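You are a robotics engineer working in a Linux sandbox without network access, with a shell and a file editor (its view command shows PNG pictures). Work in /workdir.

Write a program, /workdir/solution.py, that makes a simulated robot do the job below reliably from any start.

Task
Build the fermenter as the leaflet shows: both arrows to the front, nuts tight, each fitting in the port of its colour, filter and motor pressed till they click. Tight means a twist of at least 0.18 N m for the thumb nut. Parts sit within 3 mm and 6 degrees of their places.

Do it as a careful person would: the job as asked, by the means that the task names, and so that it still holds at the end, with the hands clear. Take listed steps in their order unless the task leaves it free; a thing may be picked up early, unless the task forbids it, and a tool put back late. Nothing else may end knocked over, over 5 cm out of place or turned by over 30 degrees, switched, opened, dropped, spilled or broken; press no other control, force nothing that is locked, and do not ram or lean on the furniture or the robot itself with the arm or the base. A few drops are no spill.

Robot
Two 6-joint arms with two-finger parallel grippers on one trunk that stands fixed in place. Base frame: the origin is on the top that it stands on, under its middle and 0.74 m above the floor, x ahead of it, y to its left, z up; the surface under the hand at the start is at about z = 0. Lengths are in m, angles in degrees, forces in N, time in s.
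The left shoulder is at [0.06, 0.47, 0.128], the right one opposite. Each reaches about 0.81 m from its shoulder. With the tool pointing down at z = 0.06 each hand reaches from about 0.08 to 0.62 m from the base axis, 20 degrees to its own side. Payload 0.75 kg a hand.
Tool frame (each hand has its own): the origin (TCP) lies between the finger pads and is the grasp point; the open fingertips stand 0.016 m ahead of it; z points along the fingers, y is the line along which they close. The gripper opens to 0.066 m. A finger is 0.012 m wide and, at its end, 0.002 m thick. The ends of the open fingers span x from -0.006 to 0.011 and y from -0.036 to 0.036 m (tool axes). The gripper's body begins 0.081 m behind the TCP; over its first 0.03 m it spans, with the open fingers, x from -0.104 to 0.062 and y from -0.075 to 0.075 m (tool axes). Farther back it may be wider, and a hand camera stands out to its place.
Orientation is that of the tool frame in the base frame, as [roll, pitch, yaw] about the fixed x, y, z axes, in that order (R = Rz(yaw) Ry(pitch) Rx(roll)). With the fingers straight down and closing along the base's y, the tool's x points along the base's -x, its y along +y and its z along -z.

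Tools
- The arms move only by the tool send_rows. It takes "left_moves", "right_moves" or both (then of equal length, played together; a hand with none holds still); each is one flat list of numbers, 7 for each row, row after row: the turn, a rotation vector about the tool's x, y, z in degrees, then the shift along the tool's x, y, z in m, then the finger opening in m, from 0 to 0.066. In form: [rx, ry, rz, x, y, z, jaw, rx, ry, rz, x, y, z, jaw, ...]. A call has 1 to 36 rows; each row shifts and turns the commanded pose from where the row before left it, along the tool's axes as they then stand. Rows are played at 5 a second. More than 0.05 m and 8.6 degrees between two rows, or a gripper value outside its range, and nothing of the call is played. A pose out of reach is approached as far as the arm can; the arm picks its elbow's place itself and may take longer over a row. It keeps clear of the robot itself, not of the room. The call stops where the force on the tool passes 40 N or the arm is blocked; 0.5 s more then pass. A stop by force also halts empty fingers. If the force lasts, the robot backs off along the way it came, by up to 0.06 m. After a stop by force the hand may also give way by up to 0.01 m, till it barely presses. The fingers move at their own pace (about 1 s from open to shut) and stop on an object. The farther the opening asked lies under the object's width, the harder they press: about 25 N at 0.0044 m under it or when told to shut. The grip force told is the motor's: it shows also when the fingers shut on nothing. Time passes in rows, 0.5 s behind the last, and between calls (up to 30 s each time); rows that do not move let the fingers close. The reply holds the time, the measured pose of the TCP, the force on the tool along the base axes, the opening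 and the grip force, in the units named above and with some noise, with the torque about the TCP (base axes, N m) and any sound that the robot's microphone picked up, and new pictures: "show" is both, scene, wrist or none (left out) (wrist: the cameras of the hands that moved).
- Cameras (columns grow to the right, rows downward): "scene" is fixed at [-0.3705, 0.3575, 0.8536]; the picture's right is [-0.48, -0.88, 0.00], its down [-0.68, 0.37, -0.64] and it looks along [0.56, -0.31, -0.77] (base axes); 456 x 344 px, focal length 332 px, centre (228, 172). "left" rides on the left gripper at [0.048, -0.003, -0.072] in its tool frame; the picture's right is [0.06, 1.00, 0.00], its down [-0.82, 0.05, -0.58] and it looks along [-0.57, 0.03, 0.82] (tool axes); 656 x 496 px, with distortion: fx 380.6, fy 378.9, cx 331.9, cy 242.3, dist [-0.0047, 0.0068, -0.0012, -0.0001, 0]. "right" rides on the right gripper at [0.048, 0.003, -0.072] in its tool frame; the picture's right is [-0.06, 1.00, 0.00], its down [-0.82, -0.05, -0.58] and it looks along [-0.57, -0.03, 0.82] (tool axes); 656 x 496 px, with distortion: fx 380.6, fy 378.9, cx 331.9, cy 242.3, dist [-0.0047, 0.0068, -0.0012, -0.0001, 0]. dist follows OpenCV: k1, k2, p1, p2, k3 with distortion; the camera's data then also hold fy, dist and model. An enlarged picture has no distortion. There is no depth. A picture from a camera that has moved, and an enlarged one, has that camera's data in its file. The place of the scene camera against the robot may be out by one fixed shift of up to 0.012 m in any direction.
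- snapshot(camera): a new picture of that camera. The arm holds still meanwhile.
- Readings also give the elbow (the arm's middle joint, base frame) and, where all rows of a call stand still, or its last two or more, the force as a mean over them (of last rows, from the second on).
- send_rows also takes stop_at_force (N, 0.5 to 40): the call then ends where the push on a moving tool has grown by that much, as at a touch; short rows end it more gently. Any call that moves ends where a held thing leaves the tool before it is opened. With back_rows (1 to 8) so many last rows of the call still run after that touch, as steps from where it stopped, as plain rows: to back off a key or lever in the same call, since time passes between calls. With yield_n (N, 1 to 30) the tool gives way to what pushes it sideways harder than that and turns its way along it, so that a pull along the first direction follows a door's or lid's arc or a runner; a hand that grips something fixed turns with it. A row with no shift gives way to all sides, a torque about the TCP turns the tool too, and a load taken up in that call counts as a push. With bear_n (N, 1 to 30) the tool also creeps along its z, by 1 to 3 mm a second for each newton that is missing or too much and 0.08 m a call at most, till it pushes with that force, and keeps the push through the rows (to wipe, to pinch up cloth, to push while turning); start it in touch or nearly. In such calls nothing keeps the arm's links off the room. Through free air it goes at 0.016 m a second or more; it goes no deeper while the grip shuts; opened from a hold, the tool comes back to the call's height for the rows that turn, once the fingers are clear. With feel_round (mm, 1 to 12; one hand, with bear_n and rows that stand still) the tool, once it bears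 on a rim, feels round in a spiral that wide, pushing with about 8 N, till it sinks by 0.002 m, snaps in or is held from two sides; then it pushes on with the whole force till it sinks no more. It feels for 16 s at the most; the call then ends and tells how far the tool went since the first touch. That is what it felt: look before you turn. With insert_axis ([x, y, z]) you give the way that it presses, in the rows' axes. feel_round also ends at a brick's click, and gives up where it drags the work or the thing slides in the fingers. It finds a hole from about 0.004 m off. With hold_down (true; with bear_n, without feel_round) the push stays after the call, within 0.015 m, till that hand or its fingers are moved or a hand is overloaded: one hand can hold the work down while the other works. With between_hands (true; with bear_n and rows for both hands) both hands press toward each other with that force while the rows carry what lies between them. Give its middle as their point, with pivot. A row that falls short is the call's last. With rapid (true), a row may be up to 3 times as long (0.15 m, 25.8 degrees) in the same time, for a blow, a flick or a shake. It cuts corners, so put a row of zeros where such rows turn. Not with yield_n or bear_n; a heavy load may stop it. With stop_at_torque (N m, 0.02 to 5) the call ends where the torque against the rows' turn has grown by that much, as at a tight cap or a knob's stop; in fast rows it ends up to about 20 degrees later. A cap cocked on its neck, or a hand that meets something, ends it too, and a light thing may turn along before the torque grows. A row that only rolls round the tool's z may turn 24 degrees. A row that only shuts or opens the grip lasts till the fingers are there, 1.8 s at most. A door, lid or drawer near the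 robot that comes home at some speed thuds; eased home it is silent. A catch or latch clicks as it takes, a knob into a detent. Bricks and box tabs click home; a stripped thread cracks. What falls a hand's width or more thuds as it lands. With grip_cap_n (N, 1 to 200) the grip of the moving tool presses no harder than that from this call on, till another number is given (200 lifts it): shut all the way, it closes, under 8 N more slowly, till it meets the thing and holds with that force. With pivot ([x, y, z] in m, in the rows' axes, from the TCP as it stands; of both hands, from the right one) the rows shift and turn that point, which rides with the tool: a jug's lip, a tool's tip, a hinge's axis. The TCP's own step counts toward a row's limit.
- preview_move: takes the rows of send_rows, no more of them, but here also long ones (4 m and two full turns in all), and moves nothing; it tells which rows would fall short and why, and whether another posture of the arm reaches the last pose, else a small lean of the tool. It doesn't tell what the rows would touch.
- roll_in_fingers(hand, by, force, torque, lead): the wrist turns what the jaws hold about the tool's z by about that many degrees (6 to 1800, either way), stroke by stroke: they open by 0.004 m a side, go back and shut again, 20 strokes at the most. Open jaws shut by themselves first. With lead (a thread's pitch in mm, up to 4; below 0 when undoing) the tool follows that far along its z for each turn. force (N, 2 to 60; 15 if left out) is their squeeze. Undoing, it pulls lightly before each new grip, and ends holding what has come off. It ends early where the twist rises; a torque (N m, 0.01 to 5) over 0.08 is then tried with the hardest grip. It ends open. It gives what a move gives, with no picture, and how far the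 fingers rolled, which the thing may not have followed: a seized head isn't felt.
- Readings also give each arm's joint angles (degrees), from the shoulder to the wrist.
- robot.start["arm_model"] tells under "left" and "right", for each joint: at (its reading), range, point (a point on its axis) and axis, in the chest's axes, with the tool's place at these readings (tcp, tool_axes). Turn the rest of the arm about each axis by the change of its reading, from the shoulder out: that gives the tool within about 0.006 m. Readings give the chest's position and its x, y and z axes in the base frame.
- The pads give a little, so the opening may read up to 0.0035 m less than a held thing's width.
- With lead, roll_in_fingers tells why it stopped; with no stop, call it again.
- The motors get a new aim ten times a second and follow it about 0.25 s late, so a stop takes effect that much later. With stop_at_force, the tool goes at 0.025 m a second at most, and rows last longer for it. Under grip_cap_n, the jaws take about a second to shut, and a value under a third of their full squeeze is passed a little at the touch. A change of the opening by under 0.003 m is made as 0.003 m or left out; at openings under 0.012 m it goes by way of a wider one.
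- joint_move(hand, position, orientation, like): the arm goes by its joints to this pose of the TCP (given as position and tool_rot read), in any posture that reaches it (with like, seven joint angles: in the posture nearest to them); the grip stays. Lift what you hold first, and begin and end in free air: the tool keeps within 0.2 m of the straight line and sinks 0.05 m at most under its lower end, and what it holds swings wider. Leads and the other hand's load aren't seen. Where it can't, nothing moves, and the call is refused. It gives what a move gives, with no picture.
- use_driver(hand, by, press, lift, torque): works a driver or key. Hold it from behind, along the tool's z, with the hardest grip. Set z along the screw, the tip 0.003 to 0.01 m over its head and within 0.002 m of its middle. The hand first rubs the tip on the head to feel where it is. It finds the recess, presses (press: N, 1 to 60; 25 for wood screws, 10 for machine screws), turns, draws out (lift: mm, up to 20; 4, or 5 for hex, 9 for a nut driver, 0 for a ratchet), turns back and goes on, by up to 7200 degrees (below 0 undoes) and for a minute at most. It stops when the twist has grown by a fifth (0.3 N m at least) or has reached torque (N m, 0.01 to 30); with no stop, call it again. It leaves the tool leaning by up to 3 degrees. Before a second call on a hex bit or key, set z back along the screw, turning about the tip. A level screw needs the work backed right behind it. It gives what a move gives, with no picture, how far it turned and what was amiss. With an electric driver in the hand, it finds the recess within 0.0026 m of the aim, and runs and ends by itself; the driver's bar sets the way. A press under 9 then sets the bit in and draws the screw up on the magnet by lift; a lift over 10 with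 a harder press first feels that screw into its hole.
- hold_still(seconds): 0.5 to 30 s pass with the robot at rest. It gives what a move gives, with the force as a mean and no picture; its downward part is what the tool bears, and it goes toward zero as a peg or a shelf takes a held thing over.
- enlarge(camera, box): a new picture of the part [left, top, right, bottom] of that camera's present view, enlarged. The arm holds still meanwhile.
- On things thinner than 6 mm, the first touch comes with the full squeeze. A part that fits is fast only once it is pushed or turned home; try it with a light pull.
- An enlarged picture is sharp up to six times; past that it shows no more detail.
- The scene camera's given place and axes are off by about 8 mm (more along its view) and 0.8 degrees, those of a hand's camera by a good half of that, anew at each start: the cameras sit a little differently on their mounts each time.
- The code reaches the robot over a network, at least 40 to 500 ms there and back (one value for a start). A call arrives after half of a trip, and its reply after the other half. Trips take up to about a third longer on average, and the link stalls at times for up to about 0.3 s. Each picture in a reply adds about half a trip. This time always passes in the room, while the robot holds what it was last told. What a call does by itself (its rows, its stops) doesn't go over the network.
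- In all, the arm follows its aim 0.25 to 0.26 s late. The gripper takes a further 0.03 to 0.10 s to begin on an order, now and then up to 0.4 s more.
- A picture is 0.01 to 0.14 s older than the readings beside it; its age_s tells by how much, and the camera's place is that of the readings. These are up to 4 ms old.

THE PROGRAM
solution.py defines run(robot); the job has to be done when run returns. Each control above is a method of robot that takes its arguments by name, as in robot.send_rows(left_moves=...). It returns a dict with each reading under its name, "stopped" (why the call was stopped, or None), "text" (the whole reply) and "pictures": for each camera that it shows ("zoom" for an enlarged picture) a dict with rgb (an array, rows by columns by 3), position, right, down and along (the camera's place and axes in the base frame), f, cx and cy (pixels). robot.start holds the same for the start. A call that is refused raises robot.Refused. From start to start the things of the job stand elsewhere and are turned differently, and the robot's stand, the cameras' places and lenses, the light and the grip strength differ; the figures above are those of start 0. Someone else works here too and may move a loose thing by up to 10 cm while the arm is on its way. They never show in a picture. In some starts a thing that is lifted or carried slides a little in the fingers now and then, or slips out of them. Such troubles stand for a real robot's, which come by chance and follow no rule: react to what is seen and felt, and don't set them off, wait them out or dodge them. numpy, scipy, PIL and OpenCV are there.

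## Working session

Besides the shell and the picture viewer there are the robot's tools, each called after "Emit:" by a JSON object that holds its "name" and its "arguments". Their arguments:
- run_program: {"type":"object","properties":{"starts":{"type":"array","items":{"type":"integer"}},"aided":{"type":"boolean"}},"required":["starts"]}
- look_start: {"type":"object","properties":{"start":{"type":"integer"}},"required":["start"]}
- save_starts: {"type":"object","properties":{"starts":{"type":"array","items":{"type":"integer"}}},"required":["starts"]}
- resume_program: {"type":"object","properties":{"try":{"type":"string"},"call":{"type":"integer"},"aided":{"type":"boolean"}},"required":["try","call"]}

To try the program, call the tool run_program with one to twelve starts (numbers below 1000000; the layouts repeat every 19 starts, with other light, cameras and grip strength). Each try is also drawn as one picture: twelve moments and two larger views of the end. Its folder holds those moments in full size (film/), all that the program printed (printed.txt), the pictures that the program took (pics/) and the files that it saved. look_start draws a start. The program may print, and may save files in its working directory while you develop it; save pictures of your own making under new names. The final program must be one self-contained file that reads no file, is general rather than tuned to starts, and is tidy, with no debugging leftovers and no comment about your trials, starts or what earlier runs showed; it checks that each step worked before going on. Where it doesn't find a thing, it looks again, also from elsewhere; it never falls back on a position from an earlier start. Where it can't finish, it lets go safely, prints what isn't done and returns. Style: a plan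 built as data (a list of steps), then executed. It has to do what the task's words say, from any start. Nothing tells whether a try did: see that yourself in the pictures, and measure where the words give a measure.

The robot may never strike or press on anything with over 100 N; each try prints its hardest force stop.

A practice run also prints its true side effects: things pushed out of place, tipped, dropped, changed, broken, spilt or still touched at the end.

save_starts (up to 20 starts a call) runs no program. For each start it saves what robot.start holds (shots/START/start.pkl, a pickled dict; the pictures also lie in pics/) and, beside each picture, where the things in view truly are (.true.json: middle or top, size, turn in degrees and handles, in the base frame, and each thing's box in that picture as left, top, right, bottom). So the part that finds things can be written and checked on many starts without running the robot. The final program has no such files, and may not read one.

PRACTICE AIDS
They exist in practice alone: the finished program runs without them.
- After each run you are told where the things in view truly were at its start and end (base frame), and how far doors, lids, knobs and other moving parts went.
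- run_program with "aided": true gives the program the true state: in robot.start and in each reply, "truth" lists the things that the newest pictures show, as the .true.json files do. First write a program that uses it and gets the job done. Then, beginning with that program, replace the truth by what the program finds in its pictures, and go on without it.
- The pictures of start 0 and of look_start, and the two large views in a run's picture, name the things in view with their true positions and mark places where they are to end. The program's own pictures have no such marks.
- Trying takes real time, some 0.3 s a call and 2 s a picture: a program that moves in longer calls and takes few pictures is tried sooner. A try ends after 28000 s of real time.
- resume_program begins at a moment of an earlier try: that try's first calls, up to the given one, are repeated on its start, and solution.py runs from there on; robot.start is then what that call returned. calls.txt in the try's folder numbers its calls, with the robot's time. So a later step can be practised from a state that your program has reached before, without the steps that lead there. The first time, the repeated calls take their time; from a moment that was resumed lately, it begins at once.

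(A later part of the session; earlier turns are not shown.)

Emit:
{"name": "run_program", "arguments": {"starts": [180,181,182,183,184,185,186,187,188,189,190,191]}}

```text
start 180: the program ran to its end; ended at 1526 s after 759 calls; force stops 0; side effects: none; picture: runs/048_start180/film.png
truly, at the start (base frame, m): stirrer shaft middle [0.178, 0.176, 0.073], turned -61.0 degrees; head plate middle [0.019, 0.228, 0.017], turned 85.0 degrees; acidity probe middle [0.304, -0.403, 0.082], turned -78.0 degrees; oxygen probe middle [0.293, -0.349, 0.082], turned -78.0 degrees; temperature probe middle [0.238, -0.361, 0.084], turned -78.0 degrees; air pipe middle [0.226, -0.307, 0.079], turned -78.0 degrees; condenser middle [0.281, -0.296, 0.131], turned -78.0 degrees; thumb nut middle [0.29, 0.165, 0.009], turned 100.0 degrees; thumb nut middle [0.21, 0.317, 0.009], turned 117.0 degrees; air filter middle [0.249, -0.415, 0.122], turned 102.0 degrees; stirrer motor middle [0.085, -0.265, 0.018], turned -136.0 degrees; probe holder middle [0.265, -0.355, 0.057], turned -78.0 degrees; reagent jar cap middle [0.548, 0.56, 0.098], turned -75.0 degrees; reagent jar middle [0.548, 0.56, 0.052], turned -75.0 degrees; leaflet middle [0.501, 0.212, 0.133], turned -94.0 degrees; fermenter stand middle [0.168, -0.05, 0.079], turned -90.0 degrees
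truly, at the end (base frame, m): stirrer shaft middle [0.169, -0.05, 0.109], turned -71.0 degrees; head plate middle [0.168, -0.049, 0.155], turned -90.0 degrees; acidity probe middle [0.14, -0.029, 0.124], turned 40.0 degrees; oxygen probe middle [0.14, -0.069, 0.124], turned -90.0 degrees; temperature probe middle [0.178, -0.081, 0.126], turned 0.0 degrees; air pipe middle [0.178, -0.017, 0.121], turned -60.0 degrees; condenser middle [0.201, -0.049, 0.173], turned -40.0 degrees; thumb nut middle [0.168, -0.128, 0.155], turned 57.0 degrees; thumb nut middle [0.169, 0.028, 0.154], turned -135.0 degrees; air filter middle [0.178, -0.017, 0.194], turned -161.0 degrees; stirrer motor middle [0.168, -0.049, 0.204], turned 79.0 degrees; probe holder middle [0.265, -0.355, 0.057], turned -78.0 degrees; reagent jar cap middle [0.548, 0.56, 0.098], turned -75.0 degrees; reagent jar middle [0.548, 0.56, 0.052], turned -75.0 degrees; leaflet middle [0.501, 0.212, 0.133], turned -94.0 degrees
place first nut: the first nut slipped from the fingers
The fermenter is built.

start 181: the program ran to its end; ended at 1414 s after 728 calls; force stops 0; side effects: none; picture: runs/048_start181/film.png
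truly, at the start (base frame, m): stirrer shaft middle [0.249, 0.254, 0.073], turned -166.0 degrees; head plate middle [0.07, 0.265, 0.017], turned -94.0 degrees; acidity probe middle [0.347, -0.274, 0.082], turned -54.0 degrees; oxygen probe middle [0.315, -0.23, 0.082], turned -54.0 degrees; temperature probe middle [0.269, -0.263, 0.084], turned -54.0 degrees; air pipe middle [0.237, -0.219, 0.079], turned -54.0 degrees; condenser middle [0.282, -0.186, 0.131], turned -54.0 degrees; thumb nut middle [0.273, 0.41, 0.009], turned 63.0 degrees; thumb nut middle [0.216, 0.345, 0.009], turned 149.0 degrees; air filter middle [0.302, -0.307, 0.122], turned 126.0 degrees; stirrer motor middle [0.09, -0.189, 0.018], turned -3.0 degrees; probe holder middle [0.292, -0.246, 0.057], turned -54.0 degrees; fermenter stand middle [0.168, 0.05, 0.079], turned -90.0 degrees; leaflet middle [0.455, 0.292, 0.133], turned -90.0 degrees; glass slide carton middle [0.548, -0.53, 0.014], turned -83.0 degrees
truly, at the end (base frame, m): stirrer shaft middle [0.168, 0.049, 0.109], turned 164.0 degrees; head plate middle [0.168, 0.049, 0.155], turned -91.0 degrees; acidity probe middle [0.14, 0.07, 0.124], turned -60.0 degrees; oxygen probe middle [0.14, 0.028, 0.124], turned -53.0 degrees; temperature probe middle [0.178, 0.015, 0.126], turned 9.0 degrees; air pipe middle [0.179, 0.08, 0.121], turned 77.0 degrees; condenser middle [0.201, 0.048, 0.173], turned -20.0 degrees; thumb nut middle [0.168, 0.128, 0.154], turned -70.0 degrees; thumb nut middle [0.168, -0.028, 0.155], turned 133.0 degrees; air filter middle [0.179, 0.08, 0.194], turned -151.0 degrees; stirrer motor middle [0.168, 0.049, 0.204], turned -87.0 degrees; probe holder middle [0.292, -0.246, 0.057], turned -54.0 degrees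; leaflet middle [0.455, 0.292, 0.133], turned -90.0 degrees; reagent jar cap middle [0.548, 0.66, 0.098], turned -75.0 degrees; glass slide carton middle [0.548, -0.53, 0.014], turned -83.0 degrees; reagent jar middle [0.548, 0.66, 0.052], turned -75.0 degrees
place second nut: the second nut does not go into its seat
The fermenter is built.

start 182: the program ran to its end; ended at 1200 s after 611 calls; force stops 0; side effects: none; picture: runs/048_start182/film.png
truly, at the start (base frame, m): stirrer shaft middle [0.285, 0.144, 0.073], turned -175.0 degrees; head plate middle [0.039, 0.256, 0.017], turned -74.0 degrees; acidity probe middle [0.29, -0.334, 0.082], turned -119.0 degrees; oxygen probe middle [0.317, -0.286, 0.082], turned -119.0 degrees; temperature probe middle [0.268, -0.259, 0.084], turned -119.0 degrees; air pipe middle [0.295, -0.211, 0.079], turned -119.0 degrees; condenser middle [0.344, -0.238, 0.131], turned -119.0 degrees; thumb nut middle [0.162, 0.218, 0.009], turned 85.0 degrees; thumb nut middle [0.332, 0.275, 0.009], turned 95.0 degrees; air filter middle [0.241, -0.307, 0.122], turned 61.0 degrees; stirrer motor middle [0.05, -0.288, 0.018], turned -84.0 degrees; probe holder middle [0.293, -0.272, 0.057], turned -119.0 degrees; reagent jar cap middle [0.548, 0.56, 0.098], turned -75.0 degrees; reagent jar middle [0.548, 0.56, 0.052], turned -75.0 degrees; leaflet middle [0.504, 0.219, 0.133], turned -85.0 degrees; fermenter stand middle [0.168, -0.05, 0.079], turned -90.0 degrees
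truly, at the end (base frame, m): stirrer shaft middle [0.169, -0.047, 0.109], turned 156.0 degrees; head plate middle [0.168, -0.047, 0.155], turned -90.0 degrees; acidity probe middle [0.141, -0.028, 0.124], turned -20.0 degrees; oxygen probe middle [0.14, -0.068, 0.124], turned -101.0 degrees; temperature probe middle [0.178, -0.078, 0.126], turned -46.0 degrees; air pipe middle [0.178, -0.015, 0.121], turned -66.0 degrees; condenser middle [0.201, -0.046, 0.173], turned -130.0 degrees; thumb nut middle [0.168, 0.03, 0.154], turned 7.0 degrees; thumb nut middle [0.17, -0.126, 0.155], turned -55.0 degrees; air filter middle [0.178, -0.015, 0.194], turned 130.0 degrees; stirrer motor middle [0.168, -0.047, 0.204], turned -121.0 degrees; probe holder middle [0.293, -0.272, 0.057], turned -119.0 degrees; reagent jar cap middle [0.548, 0.56, 0.098], turned -75.0 degrees; reagent jar middle [0.548, 0.56, 0.052], turned -75.0 degrees; leaflet middle [0.504, 0.219, 0.133], turned -85.0 degrees
The fermenter is built.

start 183: the program ran to its end; ended at 1228 s after 600 calls; force stops 0; side effects: none; picture: runs/048_start183/film.png
truly, at the start (base frame, m): stirrer shaft middle [0.196, 0.166, 0.073], turned -47.0 degrees; head plate middle [0.037, 0.25, 0.017], turned -99.0 degrees; acidity probe middle [0.352, -0.385, 0.082], turned -83.0 degrees; oxygen probe middle [0.346, -0.33, 0.082], turned -83.0 degrees; temperature probe middle [0.29, -0.337, 0.084], turned -83.0 degrees; air pipe middle [0.284, -0.282, 0.079], turned -83.0 degrees; condenser middle [0.339, -0.275, 0.131], turned -83.0 degrees; thumb nut middle [0.152, 0.304, 0.009], turned -18.0 degrees; thumb nut middle [0.201, 0.284, 0.009], turned -112.0 degrees; air filter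 middle [0.297, -0.391, 0.122], turned 97.0 degrees; stirrer motor middle [0.055, -0.258, 0.018], turned -122.0 degrees; probe holder middle [0.318, -0.333, 0.057], turned -83.0 degrees; reagent jar cap middle [0.548, 0.56, 0.098], turned -75.0 degrees; reagent jar middle [0.548, 0.56, 0.052], turned -75.0 degrees; fermenter stand middle [0.168, -0.05, 0.079], turned -90.0 degrees; leaflet middle [0.438, 0.093, 0.133], turned -77.0 degrees
truly, at the end (base frame, m): stirrer shaft middle [0.169, -0.049, 0.109], turned -56.0 degrees; head plate middle [0.168, -0.048, 0.155], turned -90.0 degrees; acidity probe middle [0.141, -0.029, 0.124], turned 30.0 degrees; oxygen probe middle [0.14, -0.069, 0.124], turned -89.0 degrees; temperature probe middle [0.179, -0.081, 0.126], turned 20.0 degrees; air pipe middle [0.178, -0.017, 0.121], turned -60.0 degrees; condenser middle [0.202, -0.049, 0.173], turned -40.0 degrees; thumb nut middle [0.168, 0.029, 0.154], turned -97.0 degrees; thumb nut middle [0.169, -0.127, 0.155], turned 88.0 degrees; air filter middle [0.178, -0.017, 0.194], turned -170.0 degrees; stirrer motor middle [0.168, -0.048, 0.204], turned 113.0 degrees; probe holder middle [0.318, -0.333, 0.057], turned -83.0 degrees
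place motor: the motor slipped from the fingers
The fermenter is built.

start 184: the program ran to its end; ended at 1268 s after 629 calls; force stops 0; side effects: none; picture: runs/048_start184/film.png
truly, at the start (base frame, m): stirrer shaft middle [0.259, 0.384, 0.073], turned 176.0 degrees; head plate middle [0.054, 0.272, 0.017], turned 170.0 degrees; acidity probe middle [0.304, -0.307, 0.082], turned -67.0 degrees; oxygen probe middle [0.283, -0.256, 0.082], turned -67.0 degrees; temperature probe middle [0.231, -0.278, 0.084], turned -67.0 degrees; air pipe middle [0.209, -0.228, 0.079], turned -67.0 degrees; condenser middle [0.261, -0.206, 0.131], turned -67.0 degrees; thumb nut middle [0.188, 0.174, 0.009], turned -106.0 degrees; thumb nut middle [0.337, 0.166, 0.009], turned -173.0 degrees; air filter middle [0.253, -0.329, 0.122], turned 113.0 degrees; stirrer motor middle [0.01, -0.248, 0.018], turned 104.0 degrees; probe holder middle [0.257, -0.267, 0.057], turned -67.0 degrees; fermenter stand middle [0.168, -0.05, 0.079], turned -90.0 degrees; leaflet middle [0.51, 0.163, 0.133], turned -92.0 degrees; glass slide carton middle [0.548, -0.63, 0.014], turned -83.0 degrees
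truly, at the end (base frame, m): stirrer shaft middle [0.168, -0.049, 0.109], turned 115.0 degrees; head plate middle [0.168, -0.049, 0.155], turned -90.0 degrees; acidity probe middle [0.141, -0.028, 0.124], turned 30.0 degrees; oxygen probe middle [0.14, -0.069, 0.124], turned -91.0 degrees; temperature probe middle [0.179, -0.082, 0.126], turned 10.0 degrees; air pipe middle [0.179, -0.016, 0.121], turned -61.0 degrees; condenser middle [0.202, -0.049, 0.173], turned -41.0 degrees; thumb nut middle [0.169, -0.128, 0.155], turned -76.0 degrees; thumb nut middle [0.168, 0.028, 0.154], turned 98.0 degrees; air filter middle [0.179, -0.016, 0.194], turned -172.0 degrees; stirrer motor middle [0.168, -0.049, 0.204], turned 99.0 degrees; probe holder middle [0.257, -0.267, 0.057], turned -67.0 degrees; reagent jar cap middle [0.548, 0.56, 0.098], turned -75.0 degrees; reagent jar middle [0.548, 0.56, 0.052], turned -75.0 degrees
The fermenter is built.

start 185: the program ran to its end; ended at 1122 s after 545 calls; force stops 0; side effects: none; picture: runs/048_start185/film.png
truly, at the start (base frame, m): stirrer shaft middle [0.218, 0.132, 0.073], turned 1.0 degrees; head plate middle [0.049, 0.161, 0.017], turned 16.0 degrees; acidity probe middle [0.351, -0.355, 0.082], turned -63.0 degrees; oxygen probe middle [0.326, -0.306, 0.082], turned -63.0 degrees; temperature probe middle [0.276, -0.332, 0.084], turned -63.0 degrees; air pipe middle [0.251, -0.283, 0.079], turned -63.0 degrees; condenser middle [0.301, -0.257, 0.131], turned -63.0 degrees; thumb nut middle [0.038, 0.314, 0.009], turned -43.0 degrees; thumb nut middle [0.27, 0.23, 0.009], turned 177.0 degrees; air filter middle [0.301, -0.381, 0.122], turned 117.0 degrees; stirrer motor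 middle [0.065, -0.276, 0.018], turned 156.0 degrees; reagent jar cap middle [0.548, 0.56, 0.098], turned -75.0 degrees; probe holder middle [0.301, -0.319, 0.057], turned -63.0 degrees; reagent jar middle [0.548, 0.56, 0.052], turned -75.0 degrees; leaflet middle [0.432, 0.197, 0.133], turned -90.0 degrees; glass slide carton middle [0.548, -0.63, 0.014], turned -83.0 degrees
truly, at the end (base frame, m): stirrer shaft middle [0.168, -0.048, 0.109], turned -18.0 degrees; head plate middle [0.168, -0.047, 0.155], turned -88.0 degrees; acidity probe middle [0.141, -0.028, 0.124], turned 41.0 degrees; oxygen probe middle [0.142, -0.067, 0.124], turned -87.0 degrees; temperature probe middle [0.179, -0.079, 0.126], turned 22.0 degrees; air pipe middle [0.179, -0.014, 0.121], turned -51.0 degrees; condenser middle [0.203, -0.045, 0.173], turned -28.0 degrees; thumb nut middle [0.17, -0.126, 0.155], turned -152.0 degrees; thumb nut middle [0.167, 0.03, 0.154], turned 79.0 degrees; air filter middle [0.179, -0.014, 0.194], turned -151.0 degrees; stirrer motor middle [0.168, -0.047, 0.204], turned -20.0 degrees; probe holder middle [0.301, -0.319, 0.057], turned -63.0 degrees; reagent jar cap middle [0.548, 0.56, 0.098], turned -75.0 degrees; leaflet middle [0.432, 0.197, 0.133], turned -90.0 degrees; reagent jar middle [0.548, 0.56, 0.052], turned -75.0 degrees
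The fermenter is built.

start 186: the program ran to its end; ended at 1384 s after 641 calls; force stops 0; side effects: none; picture: runs/048_start186/film.png
truly, at the start (base frame, m): stirrer shaft middle [0.283, 0.203, 0.073], turned -88.0 degrees; head plate middle [0.111, 0.234, 0.017], turned 1.0 degrees; acidity probe middle [0.262, -0.325, 0.082], turned -74.0 degrees; temperature probe middle [0.193, -0.287, 0.084], turned -74.0 degrees; air pipe middle [0.177, -0.235, 0.079], turned -74.0 degrees; condenser middle [0.231, -0.219, 0.131], turned -74.0 degrees; thumb nut middle [0.185, 0.359, 0.009], turned 72.0 degrees; thumb nut middle [0.326, 0.373, 0.009], turned 102.0 degrees; air filter middle [0.208, -0.34, 0.122], turned 106.0 degrees; stirrer motor middle [0.018, -0.292, 0.018], turned 89.0 degrees; reagent jar cap middle [0.548, 0.61, 0.098], turned -75.0 degrees; leaflet middle [0.487, 0.298, 0.133], turned -85.0 degrees; probe holder middle [0.219, -0.28, 0.057], turned -74.0 degrees; reagent jar middle [0.548, 0.61, 0.052], turned -75.0 degrees; glass slide carton middle [0.548, -0.58, 0.014], turned -83.0 degrees
truly, at the end (base frame, m): stirrer shaft middle [0.168, 0.001, 0.109], turned -114.0 degrees; head plate middle [0.167, 0.001, 0.155], turned -90.0 degrees; acidity probe middle [0.14, 0.021, 0.124], turned 21.0 degrees; oxygen probe middle [0.14, -0.019, 0.124], turned -90.0 degrees; temperature probe middle [0.178, -0.032, 0.126], turned -9.0 degrees; air pipe middle [0.178, 0.033, 0.121], turned -54.0 degrees; condenser middle [0.2, 0.001, 0.173], turned -40.0 degrees; thumb nut middle [0.168, -0.078, 0.155], turned 122.0 degrees; thumb nut middle [0.167, 0.078, 0.154], turned 23.0 degrees; air filter middle [0.178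, 0.033, 0.194], turned 180.0 degrees; stirrer motor middle [0.167, 0.001, 0.204], turned -111.0 degrees; probe holder middle [0.219, -0.28, 0.057], turned -74.0 degrees; leaflet middle [0.487, 0.298, 0.133], turned -85.0 degrees; reagent jar middle [0.548, 0.61, 0.052], turned -75.0 degrees; glass slide carton middle [0.548, -0.58, 0.014], turned -83.0 degrees
place second nut: the second nut is not where it was
The fermenter is built.

start 187: the program ran to its end; ended at 1354 s after 633 calls; force stops 0; side effects: none; picture: runs/048_start187/film.png
truly, at the start (base frame, m): stirrer shaft middle [0.27, 0.136, 0.073], turned 80.0 degrees; head plate middle [0.055, 0.163, 0.017], turned -18.0 degrees; acidity probe middle [0.313, -0.324, 0.082], turned -105.0 degrees; oxygen probe middle [0.327, -0.271, 0.082], turned -105.0 degrees; temperature probe middle [0.273, -0.257, 0.084], turned -105.0 degrees; air pipe middle [0.287, -0.203, 0.079], turned -105.0 degrees; condenser middle [0.341, -0.218, 0.131], turned -105.0 degrees; thumb nut middle [0.222, 0.245, 0.009], turned 103.0 degrees; thumb nut middle [0.309, 0.289, 0.009], turned -165.0 degrees; air filter middle [0.259, -0.31, 0.122], turned 75.0 degrees; stirrer motor middle [0.12, -0.234, 0.018], turned -83.0 degrees; probe holder middle [0.3, -0.264, 0.057], turned -105.0 degrees; reagent jar cap middle [0.548, 0.56, 0.098], turned -75.0 degrees; reagent jar middle [0.548, 0.56, 0.052], turned -75.0 degrees; fermenter stand middle [0.168, -0.05, 0.079], turned -90.0 degrees; leaflet middle [0.48, 0.123, 0.133], turned -79.0 degrees
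truly, at the end (base frame, m): stirrer shaft middle [0.168, -0.05, 0.109], turned 60.0 degrees; head plate middle [0.167, -0.05, 0.155], turned -90.0 degrees; acidity probe middle [0.14, -0.031, 0.124], turned -10.0 degrees; oxygen probe middle [0.14, -0.071, 0.124], turned -90.0 degrees; temperature probe middle [0.178, -0.083, 0.126], turned -39.0 degrees; air pipe middle [0.177, -0.018, 0.121], turned -60.0 degrees; condenser middle [0.201, -0.05, 0.173], turned -69.0 degrees; thumb nut middle [0.168, -0.128, 0.155], turned -64.0 degrees; thumb nut middle [0.168, 0.028, 0.154], turned 79.0 degrees; air filter middle [0.177, -0.018, 0.194], turned 140.0 degrees; stirrer motor middle [0.167, -0.05, 0.204], turned -47.0 degrees; probe holder middle [0.3, -0.264, 0.057], turned -105.0 degrees
place motor: the right arm cannot reach where it should
The fermenter is built.

start 188: the program ran to its end; ended at 1372 s after 691 calls; force stops 0; side effects: none; picture: runs/048_start188/film.png
truly, at the start (base frame, m): stirrer shaft middle [0.229, 0.133, 0.073], turned -84.0 degrees; head plate middle [0.025, 0.225, 0.017], turned -136.0 degrees; acidity probe middle [0.372, -0.279, 0.082], turned -81.0 degrees; oxygen probe middle [0.363, -0.224, 0.082], turned -81.0 degrees; temperature probe middle [0.308, -0.233, 0.084], turned -81.0 degrees; air pipe middle [0.299, -0.179, 0.079], turned -81.0 degrees; condenser middle [0.354, -0.17, 0.131], turned -81.0 degrees; thumb nut middle [0.18, 0.275, 0.009], turned 91.0 degrees; thumb nut middle [0.261, 0.239, 0.009], turned 140.0 degrees; air filter middle [0.316, -0.288, 0.122], turned 99.0 degrees; stirrer motor middle [0.033, -0.251, 0.018], turned 29.0 degrees; probe holder middle [0.335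, -0.229, 0.057], turned -81.0 degrees; reagent jar cap middle [0.548, 0.56, 0.098], turned -75.0 degrees; reagent jar middle [0.548, 0.56, 0.052], turned -75.0 degrees; leaflet middle [0.473, 0.201, 0.133], turned -85.0 degrees; fermenter stand middle [0.168, -0.05, 0.079], turned -90.0 degrees
truly, at the end (base frame, m): stirrer shaft middle [0.168, -0.05, 0.109], turned -94.0 degrees; head plate middle [0.168, -0.05, 0.155], turned -91.0 degrees; acidity probe middle [0.14, -0.029, 0.124], turned 20.0 degrees; oxygen probe middle [0.141, -0.07, 0.124], turned -88.0 degrees; temperature probe middle [0.178, -0.083, 0.126], turned 0.0 degrees; air pipe middle [0.179, -0.019, 0.121], turned -61.0 degrees; condenser middle [0.202, -0.051, 0.173], turned -91.0 degrees; thumb nut middle [0.168, -0.128, 0.155], turned -137.0 degrees; thumb nut middle [0.168, 0.028, 0.154], turned 52.0 degrees; air filter middle [0.179, -0.019, 0.194], turned -180.0 degrees; stirrer motor middle [0.168, -0.05, 0.204], turned 37.0 degrees; probe holder middle [0.335, -0.229, 0.057], turned -81.0 degrees; reagent jar cap middle [0.548, 0.56, 0.098], turned -75.0 degrees; reagent jar middle [0.548, 0.56, 0.052], turned -75.0 degrees; leaflet middle [0.473, 0.201, 0.133], turned -85.0 degrees
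place motor: the motor slipped from the fingers
place motor: the motor slipped from the fingers
place motor: the motor is not where it was
place motor: the motor slipped from the fingers
The fermenter is built.

start 189: the program ran to its end; ended at 1284 s after 652 calls; force stops 0; side effects: none; picture: runs/048_start189/film.png
truly, at the start (base frame, m): stirrer shaft middle [0.237, 0.17, 0.073], turned -19.0 degrees; head plate middle [0.007, 0.201, 0.017], turned -75.0 degrees; acidity probe middle [0.337, -0.366, 0.082], turned -55.0 degrees; oxygen probe middle [0.305, -0.321, 0.082], turned -55.0 degrees; temperature probe middle [0.259, -0.353, 0.084], turned -55.0 degrees; air pipe middle [0.227, -0.308, 0.079], turned -55.0 degrees; condenser middle [0.273, -0.276, 0.131], turned -55.0 degrees; thumb nut middle [0.153, 0.299, 0.009], turned 162.0 degrees; thumb nut middle [0.242, 0.286, 0.009], turned -148.0 degrees; air filter middle [0.291, -0.398, 0.122], turned 125.0 degrees; stirrer motor middle [0.006, -0.214, 0.018], turned -126.0 degrees; reagent jar cap middle [0.548, 0.56, 0.098], turned -75.0 degrees; probe holder middle [0.282, -0.337, 0.057], turned -55.0 degrees; leaflet middle [0.435, 0.264, 0.133], turned -89.0 degrees; reagent jar middle [0.548, 0.56, 0.052], turned -75.0 degrees; glass slide carton middle [0.548, -0.63, 0.014], turned -83.0 degrees
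truly, at the end (base frame, m): stirrer shaft middle [0.167, -0.05, 0.109], turned -42.0 degrees; head plate middle [0.167, -0.049, 0.155], turned -90.0 degrees; acidity probe middle [0.14, -0.03, 0.124], turned 50.0 degrees; oxygen probe middle [0.14, -0.07, 0.124], turned 23.0 degrees; temperature probe middle [0.177, -0.082, 0.126], turned 30.0 degrees; air pipe middle [0.178, -0.018, 0.121], turned -40.0 degrees; condenser middle [0.201, -0.049, 0.173], turned -20.0 degrees; thumb nut middle [0.168, -0.128, 0.155], turned -17.0 degrees; thumb nut middle [0.168, 0.028, 0.154], turned 110.0 degrees; air filter middle [0.178, -0.017, 0.194], turned -151.0 degrees; stirrer motor middle [0.167, -0.049, 0.204], turned -57.0 degrees; probe holder middle [0.282, -0.337, 0.057], turned -55.0 degrees; leaflet middle [0.435, 0.264, 0.133], turned -89.0 degrees
The fermenter is built.

start 190: the program ran to its end; ended at 1259 s after 582 calls; force stops 0; side effects: none; picture: runs/048_start190/film.png
truly, at the start (base frame, m): stirrer shaft middle [0.391, -0.1, 0.073], turned -80.0 degrees; head plate middle [0.039, 0.275, 0.017], turned -65.0 degrees; acidity probe middle [0.261, -0.351, 0.082], turned -69.0 degrees; oxygen probe middle [0.241, -0.3, 0.082], turned -69.0 degrees; temperature probe middle [0.189, -0.32, 0.084], turned -69.0 degrees; air pipe middle [0.169, -0.269, 0.079], turned -69.0 degrees; condenser middle [0.221, -0.249, 0.131], turned -69.0 degrees; thumb nut middle [0.211, 0.233, 0.009], turned 49.0 degrees; thumb nut middle [0.175, 0.289, 0.009], turned -161.0 degrees; air filter middle [0.209, -0.372, 0.122], turned 111.0 degrees; stirrer motor middle [0.003, -0.227, 0.018], turned 164.0 degrees; probe holder middle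 [0.215, -0.31, 0.057], turned -69.0 degrees; reagent jar cap middle [0.548, 0.56, 0.098], turned -75.0 degrees; leaflet middle [0.464, 0.237, 0.133], turned -76.0 degrees; reagent jar middle [0.548, 0.56, 0.052], turned -75.0 degrees
truly, at the end (base frame, m): stirrer shaft middle [0.168, -0.05, 0.109], turned -49.0 degrees; head plate middle [0.168, -0.049, 0.155], turned -90.0 degrees; acidity probe middle [0.14, -0.03, 0.124], turned 30.0 degrees; oxygen probe middle [0.141, -0.07, 0.124], turned -89.0 degrees; temperature probe middle [0.179, -0.082, 0.126], turned 0.0 degrees; air pipe middle [0.179, -0.018, 0.121], turned -60.0 degrees; condenser middle [0.201, -0.049, 0.173], turned -40.0 degrees; thumb nut middle [0.168, 0.028, 0.154], turned -49.0 degrees; thumb nut middle [0.168, -0.128, 0.155], turned 28.0 degrees; air filter middle [0.179, -0.018, 0.194], turned -171.0 degrees; stirrer motor middle [0.168, -0.049, 0.204], turned 100.0 degrees; probe holder middle [0.215, -0.31, 0.057], turned -69.0 degrees; leaflet middle [0.464, 0.237, 0.133], turned -76.0 degrees
place first nut: the first nut is not where it was
The fermenter is built.

start 191: the program ran to its end; ended at 1204 s after 648 calls; force stops 0; side effects: none; picture: runs/048_start191/film.png
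truly, at the start (base frame, m): stirrer shaft middle [0.278, 0.176, 0.073], turned -12.0 degrees; head plate middle [0.06, 0.198, 0.017], turned 100.0 degrees; acidity probe middle [0.247, -0.389, 0.082], turned -84.0 degrees; oxygen probe middle [0.241, -0.335, 0.082], turned -84.0 degrees; temperature probe middle [0.186, -0.341, 0.084], turned -84.0 degrees; air pipe middle [0.18, -0.286, 0.079], turned -84.0 degrees; condenser middle [0.235, -0.28, 0.131], turned -84.0 degrees; thumb nut middle [0.15, 0.347, 0.009], turned -88.0 degrees; thumb nut middle [0.18, 0.295, 0.009], turned 129.0 degrees; air filter middle [0.192, -0.395, 0.122], turned 96.0 degrees; stirrer motor middle [0.035, -0.254, 0.018], turned 71.0 degrees; reagent jar cap middle [0.548, 0.56, 0.098], turned -75.0 degrees; probe holder middle [0.213, -0.338, 0.057], turned -84.0 degrees; reagent jar middle [0.548, 0.56, 0.052], turned -75.0 degrees; leaflet middle [0.491, 0.164, 0.133], turned -85.0 degrees; glass slide carton middle [0.548, -0.63, 0.014], turned -83.0 degrees
truly, at the end (base frame, m): stirrer shaft middle [0.169, -0.049, 0.109], turned -41.0 degrees; head plate middle [0.169, -0.049, 0.155], turned -90.0 degrees; acidity probe middle [0.141, -0.029, 0.124], turned 30.0 degrees; oxygen probe middle [0.142, -0.07, 0.124], turned -88.0 degrees; temperature probe middle [0.178, -0.083, 0.126], turned -11.0 degrees; air pipe middle [0.179, -0.018, 0.121], turned -64.0 degrees; condenser middle [0.202, -0.05, 0.173], turned -39.0 degrees; thumb nut middle [0.168, -0.128, 0.155], turned 98.0 degrees; thumb nut middle [0.168, 0.028, 0.154], turned 52.0 degrees; air filter middle [0.179, -0.018, 0.194], turned -180.0 degrees; stirrer motor middle [0.169, -0.049, 0.204], turned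 90.0 degrees; probe holder middle [0.213, -0.338, 0.057], turned -84.0 degrees
The fermenter is built.
```

```bash
cd /workdir && cp solution.py solution_048.py && cat src/*.py dev/dbg.py > solution.py
```

```text
(no output)
```

Emit:
{"name": "run_program", "arguments": {"starts": [181,187,188], "aided": true}}

```text
start 181: the program ran to its end; ended at 1318 s after 656 calls; force stops 0; side effects: none; picture: runs/049_start181/film.png
truly, at the start (base frame, m): stirrer shaft middle [0.249, 0.254, 0.073], turned -166.0 degrees; head plate middle [0.07, 0.265, 0.017], turned -94.0 degrees; acidity probe middle [0.347, -0.274, 0.082], turned -54.0 degrees; oxygen probe middle [0.315, -0.23, 0.082], turned -54.0 degrees; temperature probe middle [0.269, -0.263, 0.084], turned -54.0 degrees; air pipe middle [0.237, -0.219, 0.079], turned -54.0 degrees; condenser middle [0.282, -0.186, 0.131], turned -54.0 degrees; thumb nut middle [0.273, 0.41, 0.009], turned 63.0 degrees; thumb nut middle [0.216, 0.345, 0.009], turned 149.0 degrees; air filter middle [0.302, -0.307, 0.122], turned 126.0 degrees; stirrer motor middle [0.09, -0.189, 0.018], turned -3.0 degrees; probe holder middle [0.292, -0.246, 0.057], turned -54.0 degrees; fermenter stand middle [0.168, 0.05, 0.079], turned -90.0 degrees; leaflet middle [0.455, 0.292, 0.133], turned -90.0 degrees; glass slide carton middle [0.548, -0.53, 0.014], turned -83.0 degrees
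truly, at the end (base frame, m): stirrer shaft middle [0.168, 0.049, 0.109], turned 163.0 degrees; head plate middle [0.168, 0.049, 0.155], turned -91.0 degrees; acidity probe middle [0.14, 0.069, 0.124], turned 49.0 degrees; oxygen probe middle [0.141, 0.029, 0.124], turned -51.0 degrees; temperature probe middle [0.177, 0.017, 0.126], turned 9.0 degrees; air pipe middle [0.179, 0.08, 0.121], turned 79.0 degrees; condenser middle [0.201, 0.048, 0.173], turned -21.0 degrees; thumb nut middle [0.168, 0.128, 0.154], turned -74.0 degrees; thumb nut middle [0.168, -0.028, 0.155], turned 126.0 degrees; air filter middle [0.179, 0.08, 0.194], turned -150.0 degrees; stirrer motor middle [0.168, 0.049, 0.204], turned -139.0 degrees; probe holder middle [0.292, -0.246, 0.057], turned -54.0 degrees; leaflet middle [0.455, 0.292, 0.133], turned -90.0 degrees; reagent jar cap middle [0.548, 0.66, 0.098], turned -75.0 degrees; glass slide carton middle [0.548, -0.53, 0.014], turned -83.0 degrees
place motor: the motor is not where it was
The fermenter is built.

start 187: the program ran to its end; ended at 1353 s after 624 calls; force stops 0; side effects: none; picture: runs/049_start187/film.png
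truly, at the start (base frame, m): stirrer shaft middle [0.27, 0.136, 0.073], turned 80.0 degrees; head plate middle [0.055, 0.163, 0.017], turned -18.0 degrees; acidity probe middle [0.313, -0.324, 0.082], turned -105.0 degrees; oxygen probe middle [0.327, -0.271, 0.082], turned -105.0 degrees; temperature probe middle [0.273, -0.257, 0.084], turned -105.0 degrees; air pipe middle [0.287, -0.203, 0.079], turned -105.0 degrees; condenser middle [0.341, -0.218, 0.131], turned -105.0 degrees; thumb nut middle [0.222, 0.245, 0.009], turned 103.0 degrees; thumb nut middle [0.309, 0.289, 0.009], turned -165.0 degrees; air filter middle [0.259, -0.31, 0.122], turned 75.0 degrees; stirrer motor middle [0.12, -0.234, 0.018], turned -83.0 degrees; probe holder middle [0.3, -0.264, 0.057], turned -105.0 degrees; reagent jar cap middle [0.548, 0.56, 0.098], turned -75.0 degrees; reagent jar middle [0.548, 0.56, 0.052], turned -75.0 degrees; fermenter stand middle [0.168, -0.05, 0.079], turned -90.0 degrees; leaflet middle [0.48, 0.123, 0.133], turned -79.0 degrees
truly, at the end (base frame, m): stirrer shaft middle [0.168, -0.05, 0.109], turned 60.0 degrees; head plate middle [0.169, -0.05, 0.155], turned -90.0 degrees; acidity probe middle [0.141, -0.03, 0.124], turned -10.0 degrees; oxygen probe middle [0.141, -0.07, 0.124], turned -90.0 degrees; temperature probe middle [0.179, -0.083, 0.126], turned -30.0 degrees; air pipe middle [0.178, -0.018, 0.121], turned -60.0 degrees; condenser middle [0.202, -0.05, 0.173], turned -60.0 degrees; thumb nut middle [0.168, -0.128, 0.155], turned -71.0 degrees; thumb nut middle [0.168, 0.028, 0.154], turned 78.0 degrees; air filter middle [0.178, -0.018, 0.194], turned 141.0 degrees; stirrer motor middle [0.169, -0.05, 0.204], turned -120.0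 degrees; probe holder middle [0.3, -0.264, 0.057], turned -105.0 degrees
place motor: the right arm cannot reach where it should
The fermenter is built.

start 188: the program ran to its end; ended at 1235 s after 609 calls; force stops 0; side effects: none; picture: runs/049_start188/film.png
truly, at the start (base frame, m): stirrer shaft middle [0.229, 0.133, 0.073], turned -84.0 degrees; head plate middle [0.025, 0.225, 0.017], turned -136.0 degrees; acidity probe middle [0.372, -0.279, 0.082], turned -81.0 degrees; oxygen probe middle [0.363, -0.224, 0.082], turned -81.0 degrees; temperature probe middle [0.308, -0.233, 0.084], turned -81.0 degrees; air pipe middle [0.299, -0.179, 0.079], turned -81.0 degrees; condenser middle [0.354, -0.17, 0.131], turned -81.0 degrees; thumb nut middle [0.18, 0.275, 0.009], turned 91.0 degrees; thumb nut middle [0.261, 0.239, 0.009], turned 140.0 degrees; air filter middle [0.316, -0.288, 0.122], turned 99.0 degrees; stirrer motor middle [0.033, -0.251, 0.018], turned 29.0 degrees; probe holder middle [0.335, -0.229, 0.057], turned -81.0 degrees; reagent jar cap middle [0.548, 0.56, 0.098], turned -75.0 degrees; reagent jar middle [0.548, 0.56, 0.052], turned -75.0 degrees; leaflet middle [0.473, 0.201, 0.133], turned -85.0 degrees; fermenter stand middle [0.168, -0.05, 0.079], turned -90.0 degrees
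truly, at the end (base frame, m): stirrer shaft middle [0.168, -0.048, 0.109], turned -93.0 degrees; head plate middle [0.169, -0.048, 0.155], turned -90.0 degrees; acidity probe middle [0.141, -0.027, 0.124], turned 23.0 degrees; oxygen probe middle [0.14, -0.068, 0.124], turned -90.0 degrees; temperature probe middle [0.178, -0.081, 0.126], turned -10.0 degrees; air pipe middle [0.179, -0.015, 0.121], turned -59.0 degrees; condenser middle [0.203, -0.048, 0.173], turned -80.0 degrees; thumb nut middle [0.168, 0.029, 0.154], turned -6.0 degrees; thumb nut middle [0.169, -0.127, 0.155], turned -96.0 degrees; air filter middle [0.179, -0.015, 0.194], turned -178.0 degrees; stirrer motor middle [0.169, -0.048, 0.204], turned 80.0 degrees; probe holder middle [0.335, -0.229, 0.057], turned -81.0 degrees; reagent jar cap middle [0.548, 0.56, 0.098], turned -75.0 degrees; reagent jar middle [0.548, 0.56, 0.052], turned -75.0 degrees; leaflet middle [0.473, 0.201, 0.133], turned -85.0 degrees
place first nut: the first nut is not where it was
The fermenter is built.
```

```bash
cd /workdir && cp solution_048.py solution.py && n=$(grep -n "STEP place motor" runs/049_start187/log.txt | cut -d: -f1); sed -n "$n,\$p" runs/049_start187/log.txt | grep "STEP\|PRINT\| way \|!!\|closed" | cut -c1-260; grep -n "out of reach" -B3 -A2 runs/049_start187/calls.log | cut -c1-600; cat dev/pm.py; ls runs/048_start188/pics | grep png | tr '\n' ' ' | tail -c 900; echo; ls runs/048_start181/pics | grep png | tr '\n' ' '
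```

```text
546 STEP place motor t=1133 real=2352
546  way motor p[ 320. -500.    0.] ax[0. 0.] yaw0.0 T right tilt -70 8.6s
554 PRINT place motor: the right arm cannot reach where it should
556  way motor p[ 292.5 -527.5   18. ] ax[40.5 40.5] yaw45.0 T right tilt 100 9.0s
565   closed 0.0352 33.7
576  way motor p[164.8 -52.6 162.4] ax[0. 0.] yaw-90.4 p right tilt -50 8.7s
585   closed 0.0347 32.8
608 STEP click motor t=1302 real=2622
618   !! right ['heard: snap']
622 STEP stand_back None t=1338 real=2696
624 PRINT The fermenter is built.
551-551 send_rows {'right_moves': 5} {'position': [0.1211, -0.2603, 0.0695], 'tool_rot': [-178.6, -23.7, 91.1], 'contact_force': [2.2, 0.3, 5.2], 'torque': [-0.17, 0.23, 0.04], 'width': 0.066, 'grasp_force': 0.1} None []
552-552 snapshot {'camera': 'right'} {} None []
553-553 send_rows {'right_moves': 2} {'position': [0.121, -0.2617, 0.0661], 'tool_rot': [-178.6, -22.7, 91.5], 'contact_force': [-1.9, -4.8, -2.5], 'torque': [0.13, -0.07, -0.05], 'width': 0.052, 'grasp_force': 0.0} None []
554:554 send_rows {'right_moves': 8} {'position': [0.1212, -0.2499, 0.0389], 'tool_rot': [-179.0, -22.6, 91.2], 'contact_force': [1.4, 0.8, 5.5], 'torque': [-0.28, 0.11, 0.17], 'width': 0.052, 'grasp_force': 0.0, 'hand out of reach, approached as far as the arm can': "row 6 (row 6: the arm would meet the robot's body; short by 0.006 m and 0.0 degrees)"} None []
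555-555 send_rows {'right_moves': 1, 'grip_cap_n': 200} {'position': [0.1204, -0.2497, 0.0377], 'tool_rot': [-178.9, -22.5, 91.3], 'contact_force': [2.7, 0.2, 5.2], 'mean force': [1.73, 0.28, 5.13], 'torque': [-0.2, 0.16, 0.11], 'width': 0.0639, 'grasp_force': 0.0} None []
556-556 send_rows {'right_moves': 8} {'position': [0.1164, -0.2506, 0.0828], 'tool_rot': [-177.8, -22.0, 91.4], 'contact_force': [0.2, 1.3, -7.1], 'torque': [0.25, -0.12, -0.13], 'width': 0.0639, 'grasp_force': 0.1} None []
import sys,glob,os
from PIL import Image,ImageDraw
run=sys.argv[1]; ids=sys.argv[2]; cols=int(sys.argv[3]); w=int(sys.argv[4])
fs=sorted(glob.glob(f'/workdir/runs/{run}/pics/*.png'))
if '-' in ids:
    lo,hi=map(int,ids.split('-')); fs=[f for f in fs if lo<=int(os.path.basename(f).split('_')[0])<=hi]
else:
    s=set(map(int,ids.split(','))); fs=[f for f in fs if int(os.path.basename(f).split('_')[0]) in s]
h=w*496//656
M=Image.new('RGB',(cols*w,h*((len(fs)+cols-1)//cols)))
for k,f in enumerate(fs):
    im=Image.open(f).convert('RGB').resize((w,h)); ImageDraw.Draw(im).text((3,3),os.path.basename(f),fill=(255,255,0)); M.paste(im,((k%cols)*w,(k//cols)*h))
M.save(sys.argv[5] if len(sys.argv)>5 else '/workdir/out/m.png')
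png 140_left.png 142_left.png 148_left.png 157_left.png 167_left.png 169_left.png 269_left.png 271_left.png 273_left.png 275_left.png 283_left.png 296_left.png 301_right.png 421_right.png 424_right.png 426_right.png 437_right.png 438_zoom.png 458_zoom.png 461_right.png 463_right.png 473_right.png 474_zoom.png 493_zoom.png 497_right.png 499_right.png 505_right.png 506_zoom.png 517_zoom.png 521_right.png 523_right.png 533_right.png 534_zoom.png 554_zoom.png 557_right.png 559_right.png 567_right.png 568_zoom.png 584_zoom.png 587_right.png 589_right.png 603_right.png 604_zoom.png 614_zoom.png 631_zoom.png 636_right.png 638_right.png 647_right.png 649_right.png 651_right.png 662_right.png 664_right.png 668_right.png 670_right.png 672_right.png 674_right.png 684_right.png 692_right.png 694_right.png 701_right.png 704_right.png 706_right.png 714_right.png 715_zoom.png 729_zoom.png 745_zoom.png 
000_left.png 000_right.png 000_scene.png 004_left.png 006_left.png 008_left.png 011_left.png 015_right.png 017_right.png 020_right.png 022_right.png 025_right.png 028_right.png 031_right.png 034_right.png 038_left.png 041_left.png 043_left.png 046_left.png 049_left.png 051_left.png 060_left.png 061_zoom.png 075_zoom.png 079_left.png 081_left.png 090_left.png 091_zoom.png 123_zoom.png 127_left.png 129_left.png 132_left.png 138_left.png 145_left.png 152_left.png 162_left.png 164_left.png 249_left.png 252_left.png 254_left.png 256_left.png 262_left.png 269_left.png 275_left.png 290_left.png 296_left.png 302_left.png 310_left.png 316_left.png 322_left.png 328_left.png 339_left.png 348_left.png 351_left.png 353_left.png 362_left.png 370_left.png 384_left.png 387_right.png 510_right.png 512_right.png 514_right.png 525_right.png 526_zoom.png 545_zoom.png 549_right.png 551_right.png 558_right.png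 559_zoom.png 571_zoom.png 574_right.png 576_right.png 584_right.png 585_zoom.png 601_zoom.png 604_right.png 606_right.png 614_right.png 615_zoom.png 626_zoom.png 629_right.png 631_right.png 640_right.png 641_zoom.png 652_zoom.png 655_right.png 657_right.png 665_right.png 666_zoom.png 683_zoom.png 697_zoom.png 701_right.png 703_right.png 709_right.png 720_left.png 722_left.png 731_left.png 739_left.png 741_left.png 749_left.png 750_zoom.png 768_zoom.png 782_zoom.png 
```

```bash
cd /workdir && python dev/pm.py 048_start188 636-745 5 380 out/m.png && python dev/pm.py 048_start181 249-384 5 380 out/m2.png
```

```text
(no output)
```

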